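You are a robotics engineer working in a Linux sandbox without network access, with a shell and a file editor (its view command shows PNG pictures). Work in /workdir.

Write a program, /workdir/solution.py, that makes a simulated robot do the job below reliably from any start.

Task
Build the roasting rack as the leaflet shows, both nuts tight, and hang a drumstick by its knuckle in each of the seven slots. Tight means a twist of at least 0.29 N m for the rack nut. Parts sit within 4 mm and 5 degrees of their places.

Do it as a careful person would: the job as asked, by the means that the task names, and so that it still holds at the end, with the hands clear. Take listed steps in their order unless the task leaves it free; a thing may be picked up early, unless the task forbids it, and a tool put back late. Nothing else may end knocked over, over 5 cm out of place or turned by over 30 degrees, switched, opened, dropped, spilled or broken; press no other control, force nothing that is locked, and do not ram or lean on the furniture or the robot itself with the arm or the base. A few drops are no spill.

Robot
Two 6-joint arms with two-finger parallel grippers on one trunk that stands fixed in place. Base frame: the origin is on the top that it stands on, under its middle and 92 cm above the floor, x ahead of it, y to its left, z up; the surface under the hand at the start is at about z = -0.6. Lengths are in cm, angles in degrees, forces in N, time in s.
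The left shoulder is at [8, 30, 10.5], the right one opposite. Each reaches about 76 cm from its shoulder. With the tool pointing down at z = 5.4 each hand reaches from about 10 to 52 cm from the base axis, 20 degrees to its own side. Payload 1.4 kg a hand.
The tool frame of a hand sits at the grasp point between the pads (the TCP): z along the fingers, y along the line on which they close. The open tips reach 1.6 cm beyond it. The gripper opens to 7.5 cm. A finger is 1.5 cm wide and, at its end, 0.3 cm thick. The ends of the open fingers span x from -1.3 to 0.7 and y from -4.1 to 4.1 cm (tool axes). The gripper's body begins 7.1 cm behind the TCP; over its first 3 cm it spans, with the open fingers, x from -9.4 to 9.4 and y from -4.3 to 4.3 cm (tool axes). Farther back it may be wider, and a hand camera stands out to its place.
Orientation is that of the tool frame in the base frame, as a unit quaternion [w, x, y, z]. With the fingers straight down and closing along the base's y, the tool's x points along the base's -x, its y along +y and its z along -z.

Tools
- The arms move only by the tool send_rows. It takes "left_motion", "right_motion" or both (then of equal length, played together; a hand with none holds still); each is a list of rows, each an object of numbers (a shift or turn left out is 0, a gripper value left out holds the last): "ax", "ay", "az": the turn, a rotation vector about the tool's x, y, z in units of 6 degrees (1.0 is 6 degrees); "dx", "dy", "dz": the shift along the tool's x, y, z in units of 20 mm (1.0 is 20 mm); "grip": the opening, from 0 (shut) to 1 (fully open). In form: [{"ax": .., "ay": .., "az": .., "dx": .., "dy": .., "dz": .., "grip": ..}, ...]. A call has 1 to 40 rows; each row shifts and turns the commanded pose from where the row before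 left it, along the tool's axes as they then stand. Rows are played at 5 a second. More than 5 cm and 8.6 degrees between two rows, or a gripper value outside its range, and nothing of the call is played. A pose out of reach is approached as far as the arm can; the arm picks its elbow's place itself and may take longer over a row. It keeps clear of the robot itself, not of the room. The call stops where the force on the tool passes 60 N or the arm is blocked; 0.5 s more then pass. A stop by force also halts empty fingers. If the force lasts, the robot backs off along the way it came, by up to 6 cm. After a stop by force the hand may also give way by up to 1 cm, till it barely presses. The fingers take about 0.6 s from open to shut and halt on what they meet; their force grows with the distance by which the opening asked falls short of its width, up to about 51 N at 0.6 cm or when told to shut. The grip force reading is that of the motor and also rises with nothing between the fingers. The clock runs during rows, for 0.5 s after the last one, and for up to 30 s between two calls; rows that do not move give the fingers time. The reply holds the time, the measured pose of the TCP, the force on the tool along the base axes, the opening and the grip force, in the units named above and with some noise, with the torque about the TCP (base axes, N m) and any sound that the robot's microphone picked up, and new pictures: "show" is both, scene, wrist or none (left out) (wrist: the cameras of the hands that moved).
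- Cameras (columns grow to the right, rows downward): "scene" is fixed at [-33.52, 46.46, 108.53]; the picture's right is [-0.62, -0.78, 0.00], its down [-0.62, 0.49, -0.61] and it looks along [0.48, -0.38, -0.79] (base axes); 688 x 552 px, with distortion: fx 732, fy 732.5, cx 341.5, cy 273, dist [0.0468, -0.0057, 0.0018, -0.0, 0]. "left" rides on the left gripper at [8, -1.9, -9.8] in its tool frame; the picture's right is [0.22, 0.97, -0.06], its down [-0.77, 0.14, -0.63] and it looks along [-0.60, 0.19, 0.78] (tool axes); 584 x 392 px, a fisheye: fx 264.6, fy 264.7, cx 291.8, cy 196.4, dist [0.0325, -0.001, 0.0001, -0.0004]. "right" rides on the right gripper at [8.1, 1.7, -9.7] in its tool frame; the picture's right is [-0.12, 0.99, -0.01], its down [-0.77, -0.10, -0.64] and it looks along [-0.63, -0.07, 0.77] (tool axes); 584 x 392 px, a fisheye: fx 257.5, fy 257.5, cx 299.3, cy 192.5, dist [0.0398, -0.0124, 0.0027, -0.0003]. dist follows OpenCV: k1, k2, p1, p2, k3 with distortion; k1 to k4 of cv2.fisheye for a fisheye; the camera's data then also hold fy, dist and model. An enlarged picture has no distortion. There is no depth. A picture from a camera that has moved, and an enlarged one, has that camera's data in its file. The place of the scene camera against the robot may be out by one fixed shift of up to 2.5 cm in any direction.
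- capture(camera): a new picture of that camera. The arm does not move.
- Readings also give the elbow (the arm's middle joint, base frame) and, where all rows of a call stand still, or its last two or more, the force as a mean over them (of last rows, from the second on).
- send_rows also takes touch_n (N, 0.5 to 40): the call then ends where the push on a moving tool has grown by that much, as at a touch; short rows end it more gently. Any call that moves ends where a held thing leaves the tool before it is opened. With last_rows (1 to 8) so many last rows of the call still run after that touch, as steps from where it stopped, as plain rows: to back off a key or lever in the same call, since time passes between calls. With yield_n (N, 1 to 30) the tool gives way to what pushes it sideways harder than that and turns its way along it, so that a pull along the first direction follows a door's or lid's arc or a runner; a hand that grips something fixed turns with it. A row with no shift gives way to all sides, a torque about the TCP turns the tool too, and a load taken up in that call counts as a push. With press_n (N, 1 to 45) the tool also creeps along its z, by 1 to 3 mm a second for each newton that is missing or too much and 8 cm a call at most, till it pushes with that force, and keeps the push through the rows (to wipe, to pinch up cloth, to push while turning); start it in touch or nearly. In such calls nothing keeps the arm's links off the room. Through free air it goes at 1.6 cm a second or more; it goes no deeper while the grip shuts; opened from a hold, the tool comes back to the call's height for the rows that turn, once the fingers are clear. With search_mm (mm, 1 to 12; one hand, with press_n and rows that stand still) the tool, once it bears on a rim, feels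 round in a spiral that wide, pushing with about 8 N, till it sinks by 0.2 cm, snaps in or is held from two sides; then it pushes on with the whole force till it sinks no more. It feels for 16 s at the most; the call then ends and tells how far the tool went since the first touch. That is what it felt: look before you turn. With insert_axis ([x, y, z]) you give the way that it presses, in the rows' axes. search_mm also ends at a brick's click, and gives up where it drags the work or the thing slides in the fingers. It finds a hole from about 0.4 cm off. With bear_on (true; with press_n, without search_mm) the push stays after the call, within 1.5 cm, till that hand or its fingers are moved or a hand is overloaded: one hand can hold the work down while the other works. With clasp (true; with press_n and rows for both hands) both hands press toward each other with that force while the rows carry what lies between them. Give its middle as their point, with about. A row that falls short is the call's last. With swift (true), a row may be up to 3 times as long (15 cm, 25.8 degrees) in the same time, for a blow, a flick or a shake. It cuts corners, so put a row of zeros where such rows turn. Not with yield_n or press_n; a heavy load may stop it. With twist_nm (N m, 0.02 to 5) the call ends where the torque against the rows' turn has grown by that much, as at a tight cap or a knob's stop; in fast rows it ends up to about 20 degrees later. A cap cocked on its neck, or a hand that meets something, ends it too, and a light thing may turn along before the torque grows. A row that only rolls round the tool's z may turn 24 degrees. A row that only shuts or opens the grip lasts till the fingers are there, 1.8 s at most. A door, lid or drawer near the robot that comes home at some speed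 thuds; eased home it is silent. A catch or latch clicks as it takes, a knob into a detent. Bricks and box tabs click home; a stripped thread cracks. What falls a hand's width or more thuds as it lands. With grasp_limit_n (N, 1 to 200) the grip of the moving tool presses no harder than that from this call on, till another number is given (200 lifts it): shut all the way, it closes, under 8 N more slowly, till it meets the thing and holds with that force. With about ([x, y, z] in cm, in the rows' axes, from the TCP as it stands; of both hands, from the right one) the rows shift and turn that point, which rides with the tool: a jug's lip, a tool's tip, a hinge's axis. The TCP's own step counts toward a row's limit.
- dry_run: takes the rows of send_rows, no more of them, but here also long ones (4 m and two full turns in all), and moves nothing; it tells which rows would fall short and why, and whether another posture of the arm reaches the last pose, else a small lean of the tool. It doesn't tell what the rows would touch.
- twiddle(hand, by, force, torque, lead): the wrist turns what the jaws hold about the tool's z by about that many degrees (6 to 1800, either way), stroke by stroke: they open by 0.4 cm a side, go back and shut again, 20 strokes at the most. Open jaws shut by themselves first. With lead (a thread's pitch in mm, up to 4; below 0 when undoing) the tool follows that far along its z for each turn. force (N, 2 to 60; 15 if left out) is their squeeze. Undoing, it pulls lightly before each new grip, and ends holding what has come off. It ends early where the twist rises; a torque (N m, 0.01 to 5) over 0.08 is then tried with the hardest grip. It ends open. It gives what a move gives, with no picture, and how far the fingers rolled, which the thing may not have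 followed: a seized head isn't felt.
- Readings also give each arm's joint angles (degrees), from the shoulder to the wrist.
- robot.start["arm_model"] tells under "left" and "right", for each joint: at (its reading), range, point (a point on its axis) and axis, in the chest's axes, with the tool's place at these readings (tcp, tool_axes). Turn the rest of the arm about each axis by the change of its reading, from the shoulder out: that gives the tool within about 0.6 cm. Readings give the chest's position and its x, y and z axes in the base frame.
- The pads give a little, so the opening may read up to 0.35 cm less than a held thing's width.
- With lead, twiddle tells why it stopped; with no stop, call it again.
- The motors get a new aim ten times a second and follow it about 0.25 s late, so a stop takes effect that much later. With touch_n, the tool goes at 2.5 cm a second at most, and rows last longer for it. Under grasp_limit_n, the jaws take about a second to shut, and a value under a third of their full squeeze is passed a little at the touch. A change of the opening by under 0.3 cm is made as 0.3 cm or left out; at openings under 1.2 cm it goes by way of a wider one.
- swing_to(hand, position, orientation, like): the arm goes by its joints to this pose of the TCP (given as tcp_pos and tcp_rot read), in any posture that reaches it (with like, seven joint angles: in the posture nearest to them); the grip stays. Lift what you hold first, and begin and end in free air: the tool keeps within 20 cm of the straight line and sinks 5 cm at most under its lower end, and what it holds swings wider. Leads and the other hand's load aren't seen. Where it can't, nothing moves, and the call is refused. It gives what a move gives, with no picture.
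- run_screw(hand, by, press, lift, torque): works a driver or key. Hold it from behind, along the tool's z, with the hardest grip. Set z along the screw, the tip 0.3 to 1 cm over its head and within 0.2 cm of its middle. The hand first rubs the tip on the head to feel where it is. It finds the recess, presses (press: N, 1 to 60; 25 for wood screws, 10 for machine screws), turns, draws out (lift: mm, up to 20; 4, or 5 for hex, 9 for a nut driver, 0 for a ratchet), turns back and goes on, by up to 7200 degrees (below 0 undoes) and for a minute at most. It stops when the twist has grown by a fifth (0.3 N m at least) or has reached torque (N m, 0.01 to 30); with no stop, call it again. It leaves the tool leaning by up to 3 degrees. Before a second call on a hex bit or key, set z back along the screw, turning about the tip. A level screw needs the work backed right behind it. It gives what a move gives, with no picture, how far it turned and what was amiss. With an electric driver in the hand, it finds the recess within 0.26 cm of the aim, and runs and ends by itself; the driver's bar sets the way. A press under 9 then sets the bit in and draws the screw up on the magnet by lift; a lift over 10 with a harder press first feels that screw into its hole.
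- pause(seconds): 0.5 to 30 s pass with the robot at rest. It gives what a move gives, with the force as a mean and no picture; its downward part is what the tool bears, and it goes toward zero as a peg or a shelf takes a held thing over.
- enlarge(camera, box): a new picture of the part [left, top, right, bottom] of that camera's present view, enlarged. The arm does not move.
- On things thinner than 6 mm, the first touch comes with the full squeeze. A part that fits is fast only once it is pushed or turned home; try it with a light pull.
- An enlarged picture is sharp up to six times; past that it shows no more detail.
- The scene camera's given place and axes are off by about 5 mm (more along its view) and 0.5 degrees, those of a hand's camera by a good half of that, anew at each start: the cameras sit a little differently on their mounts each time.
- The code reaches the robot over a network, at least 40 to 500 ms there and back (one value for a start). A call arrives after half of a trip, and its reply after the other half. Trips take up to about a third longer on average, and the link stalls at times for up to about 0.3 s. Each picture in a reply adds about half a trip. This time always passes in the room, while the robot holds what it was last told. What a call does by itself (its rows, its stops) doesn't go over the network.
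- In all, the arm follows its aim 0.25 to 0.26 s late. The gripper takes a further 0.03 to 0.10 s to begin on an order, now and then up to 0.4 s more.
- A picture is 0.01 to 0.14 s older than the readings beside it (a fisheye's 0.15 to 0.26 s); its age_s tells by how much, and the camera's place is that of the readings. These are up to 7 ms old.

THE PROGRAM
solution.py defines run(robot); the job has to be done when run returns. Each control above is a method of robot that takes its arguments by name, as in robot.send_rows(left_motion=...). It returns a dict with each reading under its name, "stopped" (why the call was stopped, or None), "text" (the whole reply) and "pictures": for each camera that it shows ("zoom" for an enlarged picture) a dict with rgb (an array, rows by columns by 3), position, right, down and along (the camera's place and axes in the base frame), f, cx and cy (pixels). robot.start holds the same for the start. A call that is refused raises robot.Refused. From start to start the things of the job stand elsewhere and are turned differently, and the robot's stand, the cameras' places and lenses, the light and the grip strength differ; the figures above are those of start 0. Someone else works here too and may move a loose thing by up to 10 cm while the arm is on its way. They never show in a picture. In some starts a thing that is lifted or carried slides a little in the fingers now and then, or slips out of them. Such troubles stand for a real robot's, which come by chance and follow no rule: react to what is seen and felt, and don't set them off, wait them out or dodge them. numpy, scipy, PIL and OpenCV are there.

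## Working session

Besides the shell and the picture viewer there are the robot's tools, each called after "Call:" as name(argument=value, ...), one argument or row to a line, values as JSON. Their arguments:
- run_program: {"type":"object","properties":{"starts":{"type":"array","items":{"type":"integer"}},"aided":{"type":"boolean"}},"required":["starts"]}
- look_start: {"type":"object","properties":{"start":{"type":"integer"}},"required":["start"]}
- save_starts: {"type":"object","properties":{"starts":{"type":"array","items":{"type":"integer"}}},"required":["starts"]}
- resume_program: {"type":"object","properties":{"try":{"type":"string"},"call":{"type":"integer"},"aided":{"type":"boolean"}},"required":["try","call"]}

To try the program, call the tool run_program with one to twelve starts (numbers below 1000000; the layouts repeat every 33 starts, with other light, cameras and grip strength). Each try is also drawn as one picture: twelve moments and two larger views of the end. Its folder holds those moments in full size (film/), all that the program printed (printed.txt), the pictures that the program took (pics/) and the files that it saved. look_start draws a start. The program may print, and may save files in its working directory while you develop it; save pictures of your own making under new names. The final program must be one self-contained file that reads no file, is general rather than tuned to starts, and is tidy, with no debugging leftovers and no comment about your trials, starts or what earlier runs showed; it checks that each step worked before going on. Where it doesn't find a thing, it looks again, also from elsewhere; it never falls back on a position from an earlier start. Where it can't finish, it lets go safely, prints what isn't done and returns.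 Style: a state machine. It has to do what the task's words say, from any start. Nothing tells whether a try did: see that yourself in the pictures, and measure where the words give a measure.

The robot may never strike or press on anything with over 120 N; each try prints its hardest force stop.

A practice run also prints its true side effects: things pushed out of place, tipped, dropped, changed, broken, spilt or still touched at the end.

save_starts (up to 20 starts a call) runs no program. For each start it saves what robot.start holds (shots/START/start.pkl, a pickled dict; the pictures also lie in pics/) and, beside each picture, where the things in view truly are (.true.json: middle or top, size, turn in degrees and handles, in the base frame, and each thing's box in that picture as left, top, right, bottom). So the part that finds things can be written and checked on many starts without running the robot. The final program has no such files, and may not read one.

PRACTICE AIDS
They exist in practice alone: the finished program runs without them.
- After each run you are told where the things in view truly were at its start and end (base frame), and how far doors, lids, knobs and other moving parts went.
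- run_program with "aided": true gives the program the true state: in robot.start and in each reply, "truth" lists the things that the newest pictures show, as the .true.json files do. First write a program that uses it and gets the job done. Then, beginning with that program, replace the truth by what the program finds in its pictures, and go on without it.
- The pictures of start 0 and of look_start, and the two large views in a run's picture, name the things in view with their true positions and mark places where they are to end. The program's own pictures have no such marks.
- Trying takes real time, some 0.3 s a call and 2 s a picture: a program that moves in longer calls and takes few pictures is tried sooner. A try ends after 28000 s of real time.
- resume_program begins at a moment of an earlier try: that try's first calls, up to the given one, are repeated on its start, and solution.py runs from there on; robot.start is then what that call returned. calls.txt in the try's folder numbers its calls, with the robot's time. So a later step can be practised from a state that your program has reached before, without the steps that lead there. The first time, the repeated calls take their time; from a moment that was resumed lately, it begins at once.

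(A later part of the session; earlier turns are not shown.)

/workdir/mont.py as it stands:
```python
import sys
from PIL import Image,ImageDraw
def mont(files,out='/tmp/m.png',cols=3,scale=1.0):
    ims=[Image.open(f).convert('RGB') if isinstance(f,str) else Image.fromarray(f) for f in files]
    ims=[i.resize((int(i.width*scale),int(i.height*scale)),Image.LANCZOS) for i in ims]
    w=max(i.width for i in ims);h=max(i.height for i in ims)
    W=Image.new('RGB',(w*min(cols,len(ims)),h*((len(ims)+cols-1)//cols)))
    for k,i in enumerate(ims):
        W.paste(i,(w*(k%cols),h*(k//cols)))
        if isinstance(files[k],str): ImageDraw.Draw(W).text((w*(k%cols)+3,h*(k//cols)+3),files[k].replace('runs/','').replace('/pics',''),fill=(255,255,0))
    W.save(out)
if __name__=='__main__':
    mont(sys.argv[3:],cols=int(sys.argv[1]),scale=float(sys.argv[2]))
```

```bash
cd /workdir && cat lg.sh && ls runs | tail -12 && grep -E "STATE|TROUBLE|hung|seen|adopt" runs/031_start83/out.txt | cut -c1-170 | tail -120
```

```text
#!/bin/bash
# lg.sh run from to [pattern to drop]
awk -v a=$2 -v b=$3 '{n=substr($1,2)+0; if(n>=a&&n<=b)print}' /workdir/runs/$1/out.txt | grep -v -E "${4:-cand|STATE choose| time }" | sed -e 's/  */ /g' -e 's/\[ /[/g' -e 's/ \]/]/g' -e 's/ sag .*//' | cut -c1-170
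030_start63
030_start64
031_start66
031_start74
031_start75
031_start78
031_start81
031_start82
031_start83
031_start89
031_start91
031_start98
[1045] STATE choose
[1045] STATE check
[1059] seen nut 12.10 [11.99  0.09  0.07]
[1059] seen nut -12.10 [-12.05   0.11   0.03]
[1059] seen drumstick (-5.8, 1) [-5.83  2.01 -0.05]
[1059] seen drumstick (2.9, -1) [ 2.9  -1.78 -0.02]
[1080] seen drumstick None [-2.94 -2.28  0.02]
[1100] seen drumstick None [ 8.79 -2.33  0.02]
[1100] seen drumstick (0.0, 1) [-0.03  1.71 -0.07]
[1122] seen drumstick None [-8.75 -2.19  0.  ]
[1122] seen drumstick (5.8, 1) [ 5.79  1.77 -0.12]
[1122] STATE choose
[1122] STATE search
[1133] adopt drumstick [  0.43 -10.32   1.11] [-0.97 -0.22 -0.11] 0.41 0.69
[1133] STATE choose
[1133] STATE search
[1140] adopt drumstick [  5.71 -12.97   1.34] [-0.94 -0.13 -0.33] 0.36 0.58
[1140] STATE choose
[1140] STATE search
[1150] STATE choose
[1150] STATE search
[1161] STATE choose
[1161] STATE search
[1172] STATE choose
[1172] STATE search
[1183] STATE choose
[1183] STATE search
[1194] adopt drumstick [ 13.99 -28.98   2.39] [-0.69 -0.72 -0.01] 0.34 0.56
[1194] STATE choose
[1194] STATE hang_drumstick
[1232] TROUBLE hang_drumstick the drumstick is not where it was
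[1232] STATE recover
[1232] STATE check
[1246] seen nut 12.10 [12.04  0.15  0.1 ]
[1246] seen nut -12.10 [-12.03   0.15   0.08]
[1246] seen drumstick (-5.8, 1) [-5.83  1.99 -0.02]
[1246] seen drumstick (2.9, -1) [ 2.91 -1.84  0.06]
[1246] seen drumstick (0.0, 1) [-0.01  1.79 -0.03]
[1246] seen drumstick (5.8, 1) [ 5.81  1.79 -0.02]
[1268] seen drumstick None [ 8.7  -1.85  0.01]
[1268] STATE choose
[1268] STATE search
[1275] STATE choose
[1275] STATE search
[1285] STATE choose
[1285] STATE search
[1294] STATE choose
[1294] STATE search
[1305] STATE choose
[1305] STATE search
[1316] STATE choose
[1316] STATE search
[1328] adopt drumstick [ 10.19 -15.96   3.03] [-0.95  0.29  0.13] 0.33 0.60
[1328] STATE choose
[1328] STATE hang_drumstick
[1371] hung (-8.7, -1) [-0.05 -1.9  -0.  ]
[1371] STATE choose
[1371] STATE hang_drumstick
[1377] TROUBLE hang_drumstick the right arm fell short
[1377] STATE recover
[1378] STATE choose
[1378] STATE hang_drumstick
[1386] TROUBLE hang_drumstick the right arm fell short
[1386] STATE recover
[1387] STATE choose
[1387] STATE search
[1400] adopt drumstick [  0.44 -10.26   1.26] [-0.97 -0.22 -0.09] 0.53 0.82
[1400] STATE choose
[1400] STATE hang_drumstick
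[1417] STATE choose
[1417] STATE hang_drumstick
[1451] TROUBLE hang_drumstick the drumstick does not go into its slot
[1451] STATE recover
[1452] STATE choose
[1452] STATE hang_drumstick
[1475] hung (-2.9, -1) [-0.29 -1.7   0.  ]
[1475] STATE choose
[1475] STATE hang_drumstick
[1475] TROUBLE hang_drumstick no hand can move the drumstick
[1475] STATE recover
[1475] STATE choose
[1475] STATE hang_drumstick
[1475] TROUBLE hang_drumstick no hand can move the drumstick
[1475] STATE recover
[1475] STATE choose
[1475] STATE search
[1482] STATE choose
[1482] STATE search
[1493] STATE choose
[1493] STATE search
[1503] STATE choose
[1503] STATE search
[1514] adopt drumstick [ 21.34 -25.15   9.81] [-0.13 -0.3   0.95] 0.33 0.55
[1514] STATE choose
[1514] STATE hang_drumstick
[1514] TROUBLE hang_drumstick no hand can move the drumstick
[1514] STATE recover
[1514] STATE choose
[1514] STATE hang_drumstick
[1514] TROUBLE hang_drumstick no hand can move the drumstick
[1514] STATE recover
[1514] STATE choose
[1514] STATE hang_drumstick
[1514] TROUBLE hang_drumstick no hand can move the drumstick
[1514] STATE recover
[1514] STATE choose
[1514] STATE search
[1522] STATE choose
[1522] STATE search
[1533] STATE choose
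[1533] STATE search
[1545] STATE choose
[1545] STATE search
[1555] STATE choose
[1555] STATE search
[1566] STATE choose
[1566] STATE search
[1577] STATE choose
[1577] STATE search
[1577] STATE finish
```

```bash
cd /workdir && ./lg.sh 031_start83 700 1046 'cand|STATE choose| time |upright|miss|open|slid' | tail -40; ls runs/031_start83/pics | sed -n 1,3p; cat pc.py; tail -30 runs/031_start83/printed.txt
```

```text
[923] fit117 knuckle [16.39 -12.41 13.53] d [-0.41 -0.01 -0.01] [-0.03 0.46 -0.] sup 1.00 0.49 40 L
[923] hung (-2.9, -1) [-0.04 -2.28 0.01]
[923] STATE hang_drumstick
[923] fetch knuckle [28.4 -38.84 2.12] right 0.88 z [0. -0. -1.]
[927] fit118 drumstick [28.41 -38.81 2.13] d [-0. 0.03 0.03] [-0.23 -0.12 -0.11] sup 0.95 0.48 78 L
[938] fit119 drumstick [30.66 -43.36 13.19] d [-0.05 0.01 -0.06] [-0.12 -0.07 -0.] sup 0.59 0.31 94 LL
[942] fit120 drumstick [23.9 -14.45 14.91] d [-0.02 0.01 -0.04] [-0.02 -0.13 0.] sup 0.58 0.31 105 LL
[942] fit121 rail [18.8 -14.93 13.6] d [-0.1 0.02 -0.] [0.23 0.15 -0.04] sup 0.98 0.67 62 LL
[945] fit122 knuckle [22.43 -14.22 14.88] d [-0. -0.01 0.01] [0.01 -0.06 0.02] sup 0.84 0.50 50 LL
[945] fit123 rail [18.77 -14.94 13.6] d [-0.03 -0.01 -0.] [-0.12 0.03 0.23] sup 0.92 0.64 60 LL
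[952] fit124 knuckle [20.25 -14.66 14.39] d [-0.03 -0.01 0.02] [-0. -0.08 0.01] sup 1.00 0.58 50 LL
[952] held 2.14 0.71 tip 0.44 [-0.28 -0.03 0.84] at [-0.1 1.59 0.77]
[957] fit125 knuckle [20.4 -14.72 13.66] d [-0.13 0. -0.] [0. 0.12 0.] sup 0.88 0.41 32 L
[957] hung (0.0, 1) [-0.02 1.71 0.]
[957] STATE hang_drumstick
[957] fetch knuckle [19.45 -38.53 2.11] right 0.81 z [-0.14 -0. -0.99]
[961] fit126 drumstick [19.45 -38.58 2.1] d [0.01 -0.05 -0.] [-0.07 0.01 0.12] sup 0.83 0.45 72 L
[980] fit127 drumstick [19.61 -43.49 13.18] d [-0.04 0. -0.07] [0.01 -0.14 0.] sup 0.61 0.33 142 LL
[983] fit128 drumstick [22.6 -39.22 12.95] d [-0.09 0. -0.09] [0.01 -0.26 -0.] sup 0.72 0.39 125 LL
[986] fit129 drumstick [25.81 -19.78 18.43] d [-0.16 0.01 -0.17] [0.15 -0.49 0.] sup 0.54 0.30 123 LL
[986] fit130 rail [18.8 -14.91 13.6] d [0.05 0.05 -0.] [0.06 -0.05 0.34] sup 0.97 0.64 79 LL
[989] fit131 knuckle [23.79 -19.81 14.71] d [-0.02 -0. -0.01] [-0.04 0.03 0.01] sup 0.91 0.51 44 LL
[989] fit132 rail [18.78 -14.89 13.61] d [-0. 0.03 0.] [0.1 -0.12 0.17] sup 0.95 0.65 63 LL
[997] fit133 knuckle [21.5 -20.1 13.87] d [-0. 0. -0.] [-0.05 0.05 0.] sup 0.91 0.52 46 LL
[997] held 2.06 0.31 tip 0.66 [-0.14 -0.04 1.52] at [-0.04 2.08 0.24]
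[1002] fit134 knuckle [21.2 -20.18 13.64] d [-0.09 -0.01 0.] [-0.01 0.06 0.] sup 0.80 0.40 40 L
[1002] hung (5.8, 1) [-0. 1.75 0.01]
[1002] STATE hang_drumstick
[1002] fetch knuckle [16.48 3.5 1.97] left 0.44 z [-0.1 -0.5 -0.86]
[1007] fit135 drumstick [16.46 3.59 1.98] d [-0.01 0.09 0.03] [0.17 -0.01 -0.03] sup 0.84 0.49 89 L
[1024] fit136 drumstick [16.06 8.42 13.57] d [-0.11 -0.01 -0.05] [0.01 -0.41 0.] sup 0.79 0.48 107 LL
[1027] fit137 drumstick [22.98 -8.33 18.61] d [-0.05 -0.01 -0.02] [-0.04 -0.86 -0.] sup 0.82 0.41 93 LL
[1027] fit138 rail [18.84 -14.93 13.6] d [0.07 -0.04 -0.01] [-0.01 0.09 -0.04] sup 0.89 0.57 90 LL
[1030] fit139 knuckle [21.8 -8.75 14.56] d [0.02 0.03 0.01] [-0.08 -0.24 0.03] sup 0.89 0.57 54 LL
[1030] fit140 rail [18.8 -14.92 13.61] d [-0.04 0.01 -0.01] [-0.1 0.07 -0.03] sup 0.83 0.56 88 LL
[1040] fit141 knuckle [19.9 -9. 14.46] d [0. 0.01 0.] [-0.01 -0.28 0.01] sup 0.96 0.57 54 LL
[1040] held 2.08 0.66 tip 0.53 [0.04 0.07 1.07] at [-0.16 1.98 0.8]
[1045] fit142 knuckle [20.05 -9.1 13.69] d [0.24 0.06 0.] [0.41 0.85 0.] sup 0.90 0.38 40 L
[1045] hung (-5.8, 1) [-0.04 2.1 -0.01]
[1045] STATE check
000_left.json
000_left.png
000_right.json
# pc.py run cols scale call... : montage of the pictures of these calls
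import sys,pickle,glob,os
from mont import mont
d='runs/'+sys.argv[1]; L=pickle.load(open(d+'/log.pkl','rb'))
fs=sorted(glob.glob(d+'/pics/*_zoom.png'),key=lambda f:int(os.path.basename(f).split('_')[0]))
calls=[i for i,(n,k,r) in enumerate(L) if i and 'zoom' in r['pictures']]
fs=fs[len(fs)-len(calls):] if len(fs)>len(calls) else fs
m=dict(zip(calls,fs))
mont([m[min(calls,key=lambda c:abs(c-int(a)))] for a in sys.argv[4:]],cols=int(sys.argv[2]),scale=float(sys.argv[3]))
hang_drumstick: the drumstick is not where it was
hang_drumstick: the right arm fell short
hang_drumstick: the right arm fell short
hang_drumstick: the drumstick does not go into its slot
hang_drumstick: no hand can move the drumstick
hang_drumstick: no hand can move the drumstick
hang_drumstick: no hand can move the drumstick
hang_drumstick: no hand can move the drumstick
hang_drumstick: no hand can move the drumstick
Not done: 1 of 7 drumstick(s)
```

```bash
cd /workdir && sed -n '1040,1062p' runs/031_start83/calls.txt | cut -c1-120
```

```text
1040 1709.6 s enlarge
1041 1710.9 s send_rows
1042 1712.0 s send_rows
1043 1714.3 s send_rows
1044 1714.6 s enlarge
1045 1715.1 s enlarge
1046 1717.5 s send_rows
1047 1717.8 s enlarge
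1048 1718.3 s enlarge
1049 1722.4 s send_rows
1050 1725.4 s send_rows
1051 1725.7 s enlarge
1052 1726.2 s enlarge
1053 1729.0 s send_rows
1054 1729.3 s enlarge
1055 1729.8 s enlarge
1056 1732.2 s send_rows
1057 1739.2 s send_rows
1058 1739.5 s enlarge
1059 1740.0 s enlarge
1060 1746.1 s send_rows
1061 1746.4 s enlarge
1062 1746.9 s enlarge
```

```bash
cd /workdir && python pc.py 031_start83 3 0.75 1048 1052 1055 1059 1062 1069 && ./lg.sh 031_start83 1046 1123 | cut -c1-130
```

```text
[1059] fit143 rail [18.9 -14.91 13.6] d [0.1 0.01 -0.01] [-0.12 -0.56 -0.14] sup 0.92 0.64 450 LLLLLLLL
[1059] fit144 nut [20.5 -26.31 13.66] d [0. 0.01 0.01] [0. -0. -0.] sup 0.71 0.39 218 LLLLL
[1059] seen nut 12.10 [11.99 0.09 0.07]
[1059] fit145 nut [17.48 -3.42 13.65] d [0.02 0.04 -0.02] [-0. 0. -0.] sup 0.83 0.45 177 LLLLL
[1059] seen nut -12.10 [-12.05 0.11 0.03]
[1059] fit146 knuckle [20.08 -9.11 13.64] d [-0.08 -0.02 -0.05] [0.08 0.48 -0.] sup 0.93 0.53 176 LLLLL
[1059] seen drumstick (-5.8, 1) [-5.83 2.01 -0.05]
[1059] fit147 knuckle [17.58 -17.89 13.5] d [0.1 0.1 -0.02] [0.05 0.17 0.] sup 0.92 0.52 176 LLLLL
[1059] seen drumstick (2.9, -1) [2.9 -1.78 -0.02]
[1059] fit148 knuckle [16.7 -12.71 12.95] d [0.31 -0.33 -0.58] [1.34 -2.35 -0.] sup 0.43 0.24 192 LLLLL
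[1069] fit149 knuckle [16.59 -12.06 13.02] d [0.23 0.33 -0.51] [-0.05 -0.02 0.] sup 0.33 0.19 200 LLLLL
[1080] fit150 knuckle [16.5 -12.65 13.37] d [0.14 -0.26 -0.17] [-0.01 -0.07 -0.] sup 0.31 0.20 200 LLLLL
[1080] seen drumstick None [-2.94 -2.28 0.02]
[1080] fit151 knuckle [17.86 -23.68 13.37] d [0.07 -0.11 -0.15] [-0.02 0.05 -0.] sup 0.37 0.20 196 LLLLL
[1089] fit152 knuckle [18.09 -23.11 13.12] d [0.3 0.46 -0.4] [-0.02 0.03 -0.] sup 0.33 0.20 200 LLLLL
[1100] fit153 knuckle [18.1 -23.05 13.08] d [0.31 0.51 -0.43] [-0.14 -0.08 -0.] sup 0.34 0.20 200 LLLLL
[1100] seen drumstick None [8.79 -2.33 0.02]
[1100] fit154 knuckle [20.52 -14.66 13.6] d [-0.01 0.01 -0.06] [-0.13 0.04 -0.] sup 0.92 0.49 176 LLLLL
[1100] seen drumstick (0.0, 1) [-0.03 1.71 -0.07]
[1100] fit155 knuckle [15.86 -6.59 12.91] d [0.15 0.27 -0.61] [-0.04 -0.13 0.] sup 0.43 0.22 158 LLLLL
[1111] fit156 knuckle [15.85 -7.25 13.04] d [0.14 -0.39 -0.48] [-0.05 0.02 0.] sup 0.44 0.22 200 LLLLL
[1122] fit157 knuckle [15.88 -7.27 13.03] d [0.17 -0.41 -0.49] [-0.02 -0.13 -0.] sup 0.28 0.17 200 LLLLL
[1122] seen drumstick None [-8.75 -2.19 0.]
[1122] fit158 knuckle [21.32 -20.2 13.56] d [0.02 0. -0.08] [-0.04 -0.02 -0.] sup 0.92 0.53 184 LLLLL
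[1122] seen drumstick (5.8, 1) [5.79 1.77 -0.12]
[1122] STATE search
```

View /tmp/m.png

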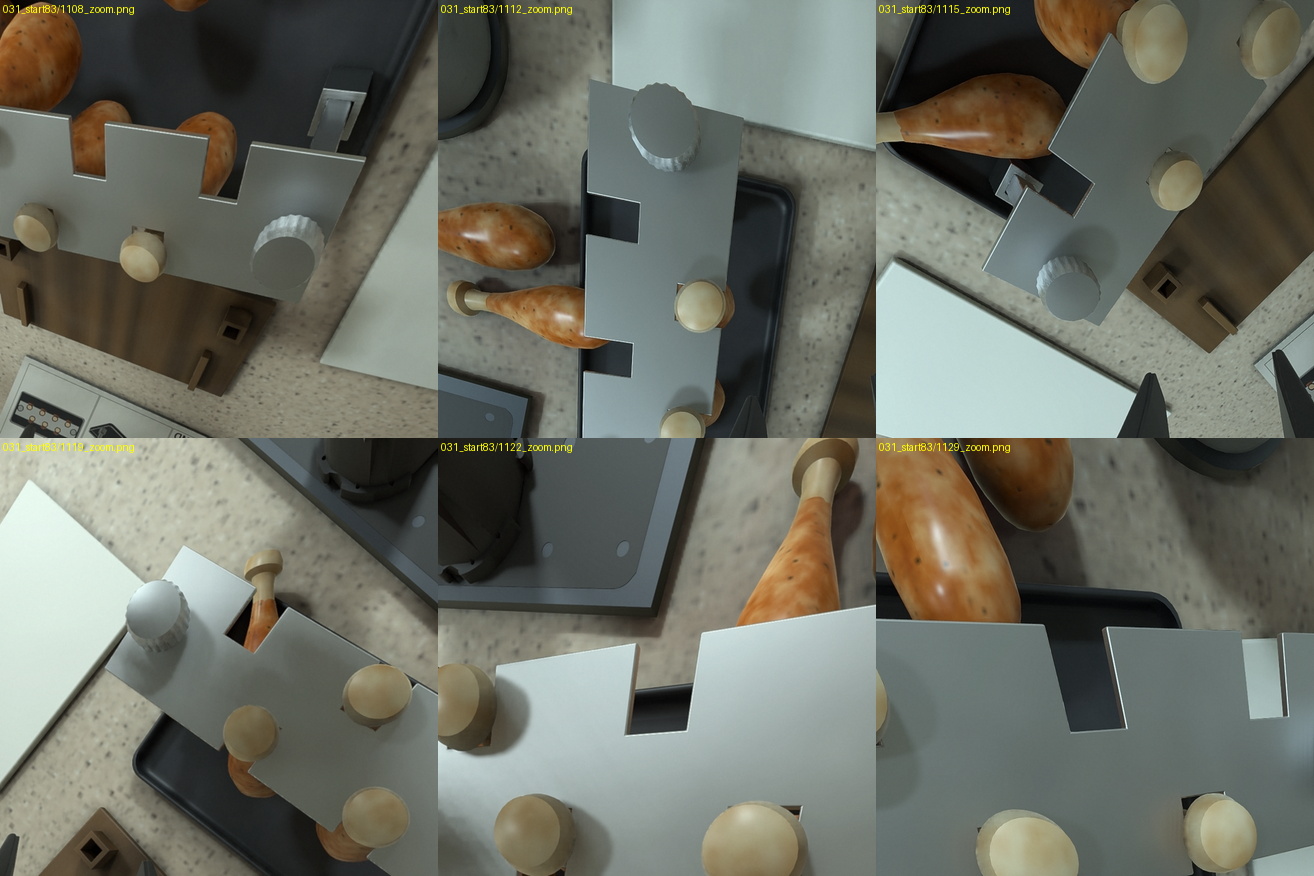

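```bash
cd /workdir && ./lg.sh 031_start83 700 1046 'cand|STATE| time |upright|miss|open|fit1?[0-9]* (drum|knu|nut)' | tail -48 | cut -c1-120; cat creep2.py | head -30
```

```text
[731] stroke -280 -420 0.26 [-0.17 0.3 -0.94 7.36 -0.69 1.74]
[743] braced [-0.47 -0.04 -0.39] [0.9 -0.4 3.1]
[756] wrench 7.19 [0.3 0.39 0.37 0.4 0.41] 0.06 2.37 [-0.6 0.3 10.6] right [0.5, -0.2, 4.5]
[775] fit82 rail [18.75 -14.91 13.63] d [-0. 0.01 -0.] [-0.02 -0.12 -0.07] sup 0.95 0.66 806 LLLLLLLL
[775] seen nut 12.10 [12. 0.08 0.]
[775] seen nut -12.10 [-12.02 0.09 0.06]
[775] fetch knuckle [45.36 -44.86 1.96] right 1.19 z [0. -0. -1.]
[799] fit88 rail [18.71 -14.96 13.62] d [-0.06 -0.06 -0.] [0.03 0.08 0.13] sup 0.89 0.54 115 LL
[802] fit90 rail [18.79 -14.97 13.6] d [0.14 0.01 -0.] [0. 0.31 -0.41] sup 0.90 0.56 115 LL
[807] slid [-0.05 0.07 0.19]
[811] held 2.14 1.01 tip 0.46 [-0.28 -0.05 0.61] at [-0.11 -1.7 1.08]
[816] hung (-8.7, -1) [-0.05 -2.19 0.01]
[816] fetch knuckle [38.08 -44.08 1.97] right 1.13 z [-0. 0. -1.]
[838] fit97 rail [18.62 -14.92 13.64] d [-0.15 0.04 0.] [0.24 -0.24 0.17] sup 0.84 0.49 89 LL
[841] fit99 rail [18.85 -14.82 13.59] d [0.23 0.1 -0.01] [-0.25 0.45 -0.05] sup 0.87 0.50 90 LL
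[846] slid [-0.09 0.03 -0.07]
[848] held 2.14 0.92 tip 0.33 [-0. -0.04 0.65] at [-0.07 -1.8 0.88]
[853] hung (8.7, -1) [0.09 -2.33 0.02]
[853] fetch knuckle [23.53 5.15 1.97] right 1.03 z [-0.07 0.49 -0.87]
[872] fit105 rail [18.9 -14.87 13.59] d [0.05 -0.05 0.] [-0.01 0.13 0.01] sup 0.87 0.49 75 LL
[875] fit107 rail [18.93 -14.86 13.59] d [0.01 0.02 0.01] [0.02 0.08 -0.22] sup 0.90 0.50 86 LL
[879] slid [-0.07 0.05 -0.1]
[881] held 2.10 0.70 tip 0.25 [-0.48 -0.05 1.13] at [-0.13 -1.81 0.59]
[886] hung (2.9, -1) [0.09 -1.89 0.]
[886] fetch knuckle [30.68 16.52 2.02] right 0.88 z [-0.03 0.5 -0.87]
[910] fit113 rail [18.92 -14.96 13.59] d [-0.01 -0.1 0.] [0.02 0.04 -0.05] sup 0.81 0.49 75 LL
[913] fit115 rail [18.9 -14.95 13.6] d [-0.01 0.02 0.] [0. -0.09 -0.05] sup 0.91 0.54 76 LL
[916] slid [-0.02 -0.04 -0.16]
[918] held 2.12 0.94 tip 0.27 [-0.6 -0.02 0.97] at [0.08 -1.66 0.82]
[923] hung (-2.9, -1) [-0.04 -2.28 0.01]
[923] fetch knuckle [28.4 -38.84 2.12] right 0.88 z [0. -0. -1.]
[942] fit121 rail [18.8 -14.93 13.6] d [-0.1 0.02 -0.] [0.23 0.15 -0.04] sup 0.98 0.67 62 LL
[945] fit123 rail [18.77 -14.94 13.6] d [-0.03 -0.01 -0.] [-0.12 0.03 0.23] sup 0.92 0.64 60 LL
[950] slid [0.01 0.08 0.13]
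[952] held 2.14 0.71 tip 0.44 [-0.28 -0.03 0.84] at [-0.1 1.59 0.77]
[957] hung (0.0, 1) [-0.02 1.71 0.]
[957] fetch knuckle [19.45 -38.53 2.11] right 0.81 z [-0.14 -0. -0.99]
[986] fit130 rail [18.8 -14.91 13.6] d [0.05 0.05 -0.] [0.06 -0.05 0.34] sup 0.97 0.64 79 LL
[989] fit132 rail [18.78 -14.89 13.61] d [-0. 0.03 0.] [0.1 -0.12 0.17] sup 0.95 0.65 63 LL
[994] slid [0.22 0.04 0.11]
[997] held 2.06 0.31 tip 0.66 [-0.14 -0.04 1.52] at [-0.04 2.08 0.24]
[1002] hung (5.8, 1) [-0. 1.75 0.01]
[1002] fetch knuckle [16.48 3.5 1.97] left 0.44 z [-0.1 -0.5 -0.86]
[1027] fit138 rail [18.84 -14.93 13.6] d [0.07 -0.04 -0.01] [-0.01 0.09 -0.04] sup 0.89 0.57 90 LL
[1030] fit140 rail [18.8 -14.92 13.61] d [-0.04 0.01 -0.01] [-0.1 0.07 -0.03] sup 0.83 0.56 88 LL
[1035] slid [-0.03 0.15 0.38]
[1040] held 2.08 0.66 tip 0.53 [0.04 0.07 1.07] at [-0.16 1.98 0.8]
[1045] hung (-5.8, 1) [-0.04 2.1 -0.01]
from off import *
import sys,re,warnings
warnings.simplefilter('ignore')
for name in sys.argv[1:]:
    R=Run(name); txt=open(R.d+'/out.txt').read()
    hung=[(int(m[1]),eval(m[2])) for m in re.finditer(r'\[(\d+)\] hung (\(.*?\))',txt)]
    held={int(m[1]):m[2] for m in re.finditer(r'\[(\d+)\] held (.*)',txt)}
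    upr={int(m[1]):m[2] for m in re.finditer(r'\[(\d+)\] upright (.*)',txt)}
    last=None; D={}; RL={}
    for c in R.calls:
        if c<hung[0][0]-1 or R.L[c-1][0]=='enlarge': continue
        ck=min([k for k in R.cks if k>=c] or [R.cks[-1]])
        if ck!=last: J=R.load(ck); last=ck
        v=R.view(c)
        if norm(v.eye-J.rail.T[:3,3])>26: continue
        f=Fit(OUTLINES['rail'],[v],J.rail.T,J.scale,pose(p=J.rail.T[:3,3]),(.25,.25,.02,.4,.4,1))
        if f.support<.5 or f.pieces<15: continue
        y=np.full(7,np.nan)
        for n,slot in enumerate(SLOTS):
            if not any(k<=c+1 and abs(sl[0]-slot[0])<.1 and sl[1]==slot[1] for k,sl in hung): continue
            g0=f.T@pose(p=np.array([slot[0],slot[1]*2.1,0])*J.scale)
            k=Fit(OUTLINES['knuckle'],[v],g0,J.scale,g0,(.1,.4,.02,1,1,0))
            if k.support>.65 and k.pieces>20: y[n]=(inv(f.T)@k.T)[1,3]/J.scale
        D[c]=y; RL[c]=f.T[:3,3]@J.rail.T[:3,1]
    print(name,'scale %.2f'%J.scale)
    nan=np.full(7,np.nan)
    for k,slot in hung:
        h=max(c for c in held if c<k); n=[i for i,s in enumerate(SLOTS) if abs(s[0]-slot[0])<.1 and s[1]==slot[1]][0]
        pre=[c for c in D if c<h-1][-2:]; post=[c for c in D if c>k][:2]
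        a=np.nanmean([D[c] for c in pre] or [nan],0); b=D.get(h-1,nan); c_=D.get(k-1,nan); d=np.nanmean([D[c] for c in post] or [nan],0)
```

```bash
cd /workdir && cat creep.py; timeout 500 python creep.py 031_start83 2>&1 | head -70
```

```text
# creep.py run from to : y of every hung knuckle in each wide view
from off import *
import sys,re
name=sys.argv[1]; R=Run(name); txt=open(R.d+'/out.txt').read()
hung=[(int(m[1]),eval(m[2])) for m in re.finditer(r'\[(\d+)\] hung (\(.*?\))',txt)]
last=None
for c in R.calls:
    if not int(sys.argv[2])<=c<=int(sys.argv[3]) or R.L[c-1][0]=='enlarge': continue
    ck=min([k for k in R.cks if k>=c] or [R.cks[-1]])
    if ck!=last: J=R.load(ck); last=ck
    v=R.view(c)
    if norm(v.eye-J.rail.T[:3,3])>26: continue
    f=Fit(OUTLINES['rail'],[v],J.rail.T,J.scale,pose(p=J.rail.T[:3,3]),(.25,.25,.02,.4,.4,1))
    if f.support<.5 or f.pieces<15: continue
    s=''
    for slot in SLOTS:
        if not any(k<=c+1 and abs(sl[0]-slot[0])<.1 and sl[1]==slot[1] for k,sl in hung): s+='      .'; continue
        g0=f.T@pose(p=np.array([slot[0],slot[1]*2.1,0])*J.scale)
        k=Fit(OUTLINES['knuckle'],[v],g0,J.scale,g0,(.1,.4,.02,1,1,0))
        s+='  %5.2f'%((inv(f.T)@k.T)[1,3]/J.scale) if k.support>.65 and k.pieces>20 else '      ?'
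    print(c,v.hand[0],s,'rail',f.T[:3,3],[sl for k,sl in hung if k==c+1])
Traceback (most recent call last):
  File "/workdir/creep.py", line 8, in <module>
    if not int(sys.argv[2])<=c<=int(sys.argv[3]) or R.L[c-1][0]=='enlarge': continue
               ~~~~~~~~^^^
IndexError: list index out of range
```

```bash
cd /workdir && timeout 500 python creep.py 031_start83 810 1060 2>&1 | head -70
```

```text
810 r       .      .      .      .      .      .      . rail [ 18.74 -14.94  13.6 ] []
815 r   -2.04      .      .      .      .      .      . rail [ 18.74 -14.94  13.6 ] [(-8.7, -1)]
837 r       ?      .      .      .      .      .      . rail [ 18.68 -14.89  13.59] []
840 r       ?      .      .      .      .      .      . rail [ 18.86 -14.82  13.59] []
847 r       ?      .      .      .      .      .      . rail [ 18.87 -14.85  13.59] []
852 r       ?      .      .  -2.12      .      .      . rail [ 18.73 -14.9   13.59] [(8.7, -1)]
871 r       ?      .      .      ?      .      .      . rail [ 18.84 -14.93  13.59] []
874 r       ?      .      .      ?      .      .      . rail [ 18.91 -14.88  13.6 ] []
880 r       ?      .      .      ?      .      .      . rail [ 18.58 -14.92  13.6 ] []
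885 r       ?      .  -1.86      ?      .      .      . rail [ 18.88 -14.91  13.58] [(2.9, -1)]
909 r       ?      .  -1.68      ?      .      .      . rail [ 18.87 -14.95  13.6 ] []
912 r       ?      .  -1.81      ?      .      .      . rail [ 18.9  -14.94  13.61] []
917 r       ?      .  -1.83      ?      .      .      . rail [ 18.88 -14.93  13.6 ] []
922 r       ?  -1.95  -1.70      ?      .      .      . rail [ 18.71 -14.96  13.6 ] [(-2.9, -1)]
941 r       ?      ?      ?      ?      .      .      . rail [ 18.79 -14.94  13.6 ] []
944 r       ?      ?      ?      ?      .      .      . rail [ 18.78 -14.95  13.6 ] []
951 r       ?      ?      ?      ?      .      .      . rail [ 18.8  -14.94  13.61] []
956 r       ?      ?      ?      ?      .   1.69      . rail [ 18.8  -14.96  13.6 ] [(0.0, 1)]
985 r       ?      ?  -1.79      ?      .   1.65      . rail [ 18.8  -14.91  13.6 ] []
988 r       ?      ?  -1.81      ?      .   1.67      . rail [ 18.78 -14.92  13.61] []
996 r       ?      ?  -1.78      ?      .   1.70      . rail [ 18.75 -14.92  13.61] []
1001 r       ?      ?  -1.81      ?      .   1.67   1.74 rail [ 18.8  -14.91  13.61] [(5.8, 1)]
1026 l       ?      ?  -1.86      ?      .   1.65   1.68 rail [ 18.84 -14.93  13.6 ] []
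1029 l       ?      ?      ?      ?      .   1.65   1.77 rail [ 18.78 -14.93  13.61] []
1039 l       ?      ?  -1.68      ?      .   1.75   1.84 rail [ 18.73 -14.96  13.61] []
1044 l       ?      ?  -1.72      ?   2.05   1.71   1.78 rail [ 18.82 -14.95  13.61] [(-5.8, 1)]
1047 l       ?      ?  -1.72      ?   2.03   1.71   1.72 rail [ 18.86 -14.94  13.6 ] []
1051 r       ?      ?  -1.77      ?   2.03   1.69      ? rail [ 18.91 -14.94  13.6 ] []
1054 r       ?      ?  -1.79      ?   2.04   1.69   1.73 rail [ 18.88 -14.88  13.6 ] []
1058 l       ?      ?  -1.82      ?   2.03   1.73   1.81 rail [ 18.91 -14.88  13.6 ] []
```

```bash
cd /workdir && python pc.py 031_start83 4 0.6 799 811 815 816 838 848 852 853 910 918 922 923 && ./lg.sh 031_start83 776 925 'cand|STATE| time |miss|open|fit1?[0-9]* (rail|knu|nut)' | cut -c1-150; python jq.py 031_start83 805 817
```

```text
[780] fit85 drumstick [45.33 -44.79 1.99] d [0. 0.07 0.02] [-0.11 0. -0.4] sup 0.82 0.50 72 L
[795] fit86 drumstick [46.61 -40.46 12.99] d [-0.05 0.01 -0.05] [-0.09 -0.24 0.] sup 0.76 0.44 131 LL
[795] upright 9.33 slant 8.20 tilt -0.07 way 7.56 10 0.57 4.80 [-0.46 -0.06 0.79]
[799] fit87 drumstick [12.71 -7.58 14.83] d [-0. 0. 0.] [-0.01 -0.03 -0.] sup 0.78 0.49 123 LL
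[799] upright 10.11 slant 0.47 tilt -0.06 way 7.56 10 0.57 4.80 [-0.26 0.01 0.62]
[807] slid [-0.05 0.07 0.19]
[811] held 2.14 1.01 tip 0.46 [-0.28 -0.05 0.61] at [-0.11 -1.7 1.08]
[816] hung (-8.7, -1) [-0.05 -2.19 0.01]
[816] fetch knuckle [38.08 -44.08 1.97] right 1.13 z [-0. 0. -1.]
[820] fit93 drumstick [38.06 -44.05 1.99] d [0. 0.04 0.02] [-0.04 -0.04 -0.29] sup 0.82 0.50 71 L
[831] fit94 drumstick [35.29 -40.24 13.09] d [-0.04 0.01 -0.04] [-0.1 -0.22 -0.] sup 0.72 0.43 137 LL
[831] upright 1.77 slant 1.90 tilt -0.09 way 22.27 15 0.53 3.40 [-0.2 -0.06 0.85]
[834] fit95 drumstick [38.7 -42.44 15.61] d [-0.03 0.01 -0.03] [-0.06 -0.12 -0.] sup 0.78 0.44 133 LL
[834] upright 8.18 slant -5.96 tilt -0.06 way 7.27 10 0.34 3.30 [-0.2 -0.06 0.85]
[838] fit96 drumstick [14.59 -23.79 14.94] d [0.05 -0. 0.03] [-0.01 0.23 0.] sup 0.77 0.48 120 LL
[838] upright 16.15 slant 8.63 tilt 0.01 way 7.27 15 0.53 2.50 [0.02 -0. 0.6]
[846] slid [-0.09 0.03 -0.07]
[848] held 2.14 0.92 tip 0.33 [-0. -0.04 0.65] at [-0.07 -1.8 0.88]
[853] hung (8.7, -1) [0.09 -2.33 0.02]
[853] fetch knuckle [23.53 5.15 1.97] right 1.03 z [-0.07 0.49 -0.87]
[857] fit102 drumstick [23.53 5.21 1.99] d [0.04 0.06 0.04] [0.31 0.05 -0.56] sup 0.70 0.33 63 L
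[868] fit103 drumstick [22.9 10.41 13.35] d [-0.21 0.03 -0.11] [-0.23 -0.88 0.] sup 0.74 0.41 119 LL
[868] upright 20.52 slant -9.34 tilt -0.01 way 7.39 20 0.56 5.40 [-0.45 -0.06 1.22]
[872] fit104 drumstick [13.96 -17.79 14.81] d [-0.14 0.02 -0.08] [-0.08 -0.64 -0.] sup 0.89 0.51 126 LL
[872] upright 25.64 slant 6.17 tilt -0.01 way 7.39 25 0.53 5.80 [-0.46 -0.04 1.12]
[879] slid [-0.07 0.05 -0.1]
[881] held 2.10 0.70 tip 0.25 [-0.48 -0.05 1.13] at [-0.13 -1.81 0.59]
[886] hung (2.9, -1) [0.09 -1.89 0.]
[886] fetch knuckle [30.68 16.52 2.02] right 0.88 z [-0.03 0.5 -0.87]
[890] fit110 drumstick [30.69 16.45 2.01] d [0.01 -0.07 -0.01] [-0.07 -0.01 -0.1] sup 0.87 0.48 87 L
[907] fit111 drumstick [30.66 11.58 13.33] d [-0.1 0.01 -0.03] [-0.12 -0.56 0.] sup 0.77 0.46 111 LL
[907] upright 34.42 slant 5.44 tilt 0.00 way 7.17 35 0.48 3.60 [-0.47 -0.02 0.83]
[910] fit112 drumstick [13.61 -12.85 14.21] d [-0.13 -0. -0.06] [0.04 -0.57 0.] sup 0.79 0.46 126 LL
[910] upright 25.46 slant -7.22 tilt 0.03 way 7.17 25 0.53 4.40 [-0.57 0.07 1.02]
[916] slid [-0.02 -0.04 -0.16]
[918] held 2.12 0.94 tip 0.27 [-0.6 -0.02 0.97] at [0.08 -1.66 0.82]
[923] hung (-2.9, -1) [-0.04 -2.28 0.01]
[923] fetch knuckle [28.4 -38.84 2.12] right 0.88 z [0. -0. -1.]
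805 r 1 q 73.1 -4.0 99.8 77.1 -10.1 -61.9 | c-q -0.3 -1.3 1.0 -0.4 0.1 0.3 | p 12.8 -4.8 15.8 | F 0 0 -1 tz 0.04 op 2.14  
806 r 1 q 72.9 -4.1 99.9 77.0 -10.1 -61.7 | c-q -0.3 -1.4 1.0 -0.6 0.1 0.4 | p 12.8 -4.8 15.8 | F 0 1 -1 tz 0.00 op 2.14  
807 r 6 q 69.0 -2.4 97.9 76.5 -9.9 -58.2 | c-q -0.4 -0.2 0.0 -0.7 0.1 0.8 | p 14.9 -4.5 16.0 | F -2 -1 -2 tz -0.05 op 2.14  
808 r 1 q 68.9 -2.4 98.0 76.2 -9.9 -58.0 | c-q -0.2 -1.3 1.5 -0.9 -0.1 0.7 | p 15.0 -4.5 16.0 | F -0 1 1 tz -0.02 op 2.14  
809 r 1 q 69.1 -2.5 98.4 76.0 -9.9 -57.9 | c-q -0.3 -1.2 1.3 -0.8 -0.1 0.6 | p 14.9 -4.5 15.8 | F 1 3 1 tz -0.01 op 2.14  
812 r 1 q 69.0 -2.4 98.4 76.0 -9.9 -57.9 | c-q -0.1 -0.8 0.7 -0.5 -0.1 0.4 | p 14.9 -4.5 15.8 | F 0 1 -1 tz 0.02 op 2.14  
813 r 1 q 69.0 -2.4 98.4 76.0 -9.9 -57.9 | c-q -0.1 -0.8 0.7 -0.5 -0.1 0.3 | p 14.9 -4.5 15.8 | F 0 0 0 tz 0.03 op 3.44 G3.5 
814 r 7 q 68.9 -0.2 85.7 86.5 -9.8 -57.6 | c-q -0.1 -0.3 0.4 -0.1 -0.0 -0.0 | p 14.9 -4.6 20.3 | F -1 -4 -2 tz 0.01 op 3.44  
817 r 1 q 68.8 -0.3 85.8 86.4 -9.8 -57.6 | c-q -0.0 -0.2 0.3 0.0 -0.1 -0.0 | p 15.0 -4.6 20.3 | F -1 -1 -2 tz 0.01 op 4.03 G4.0 
```

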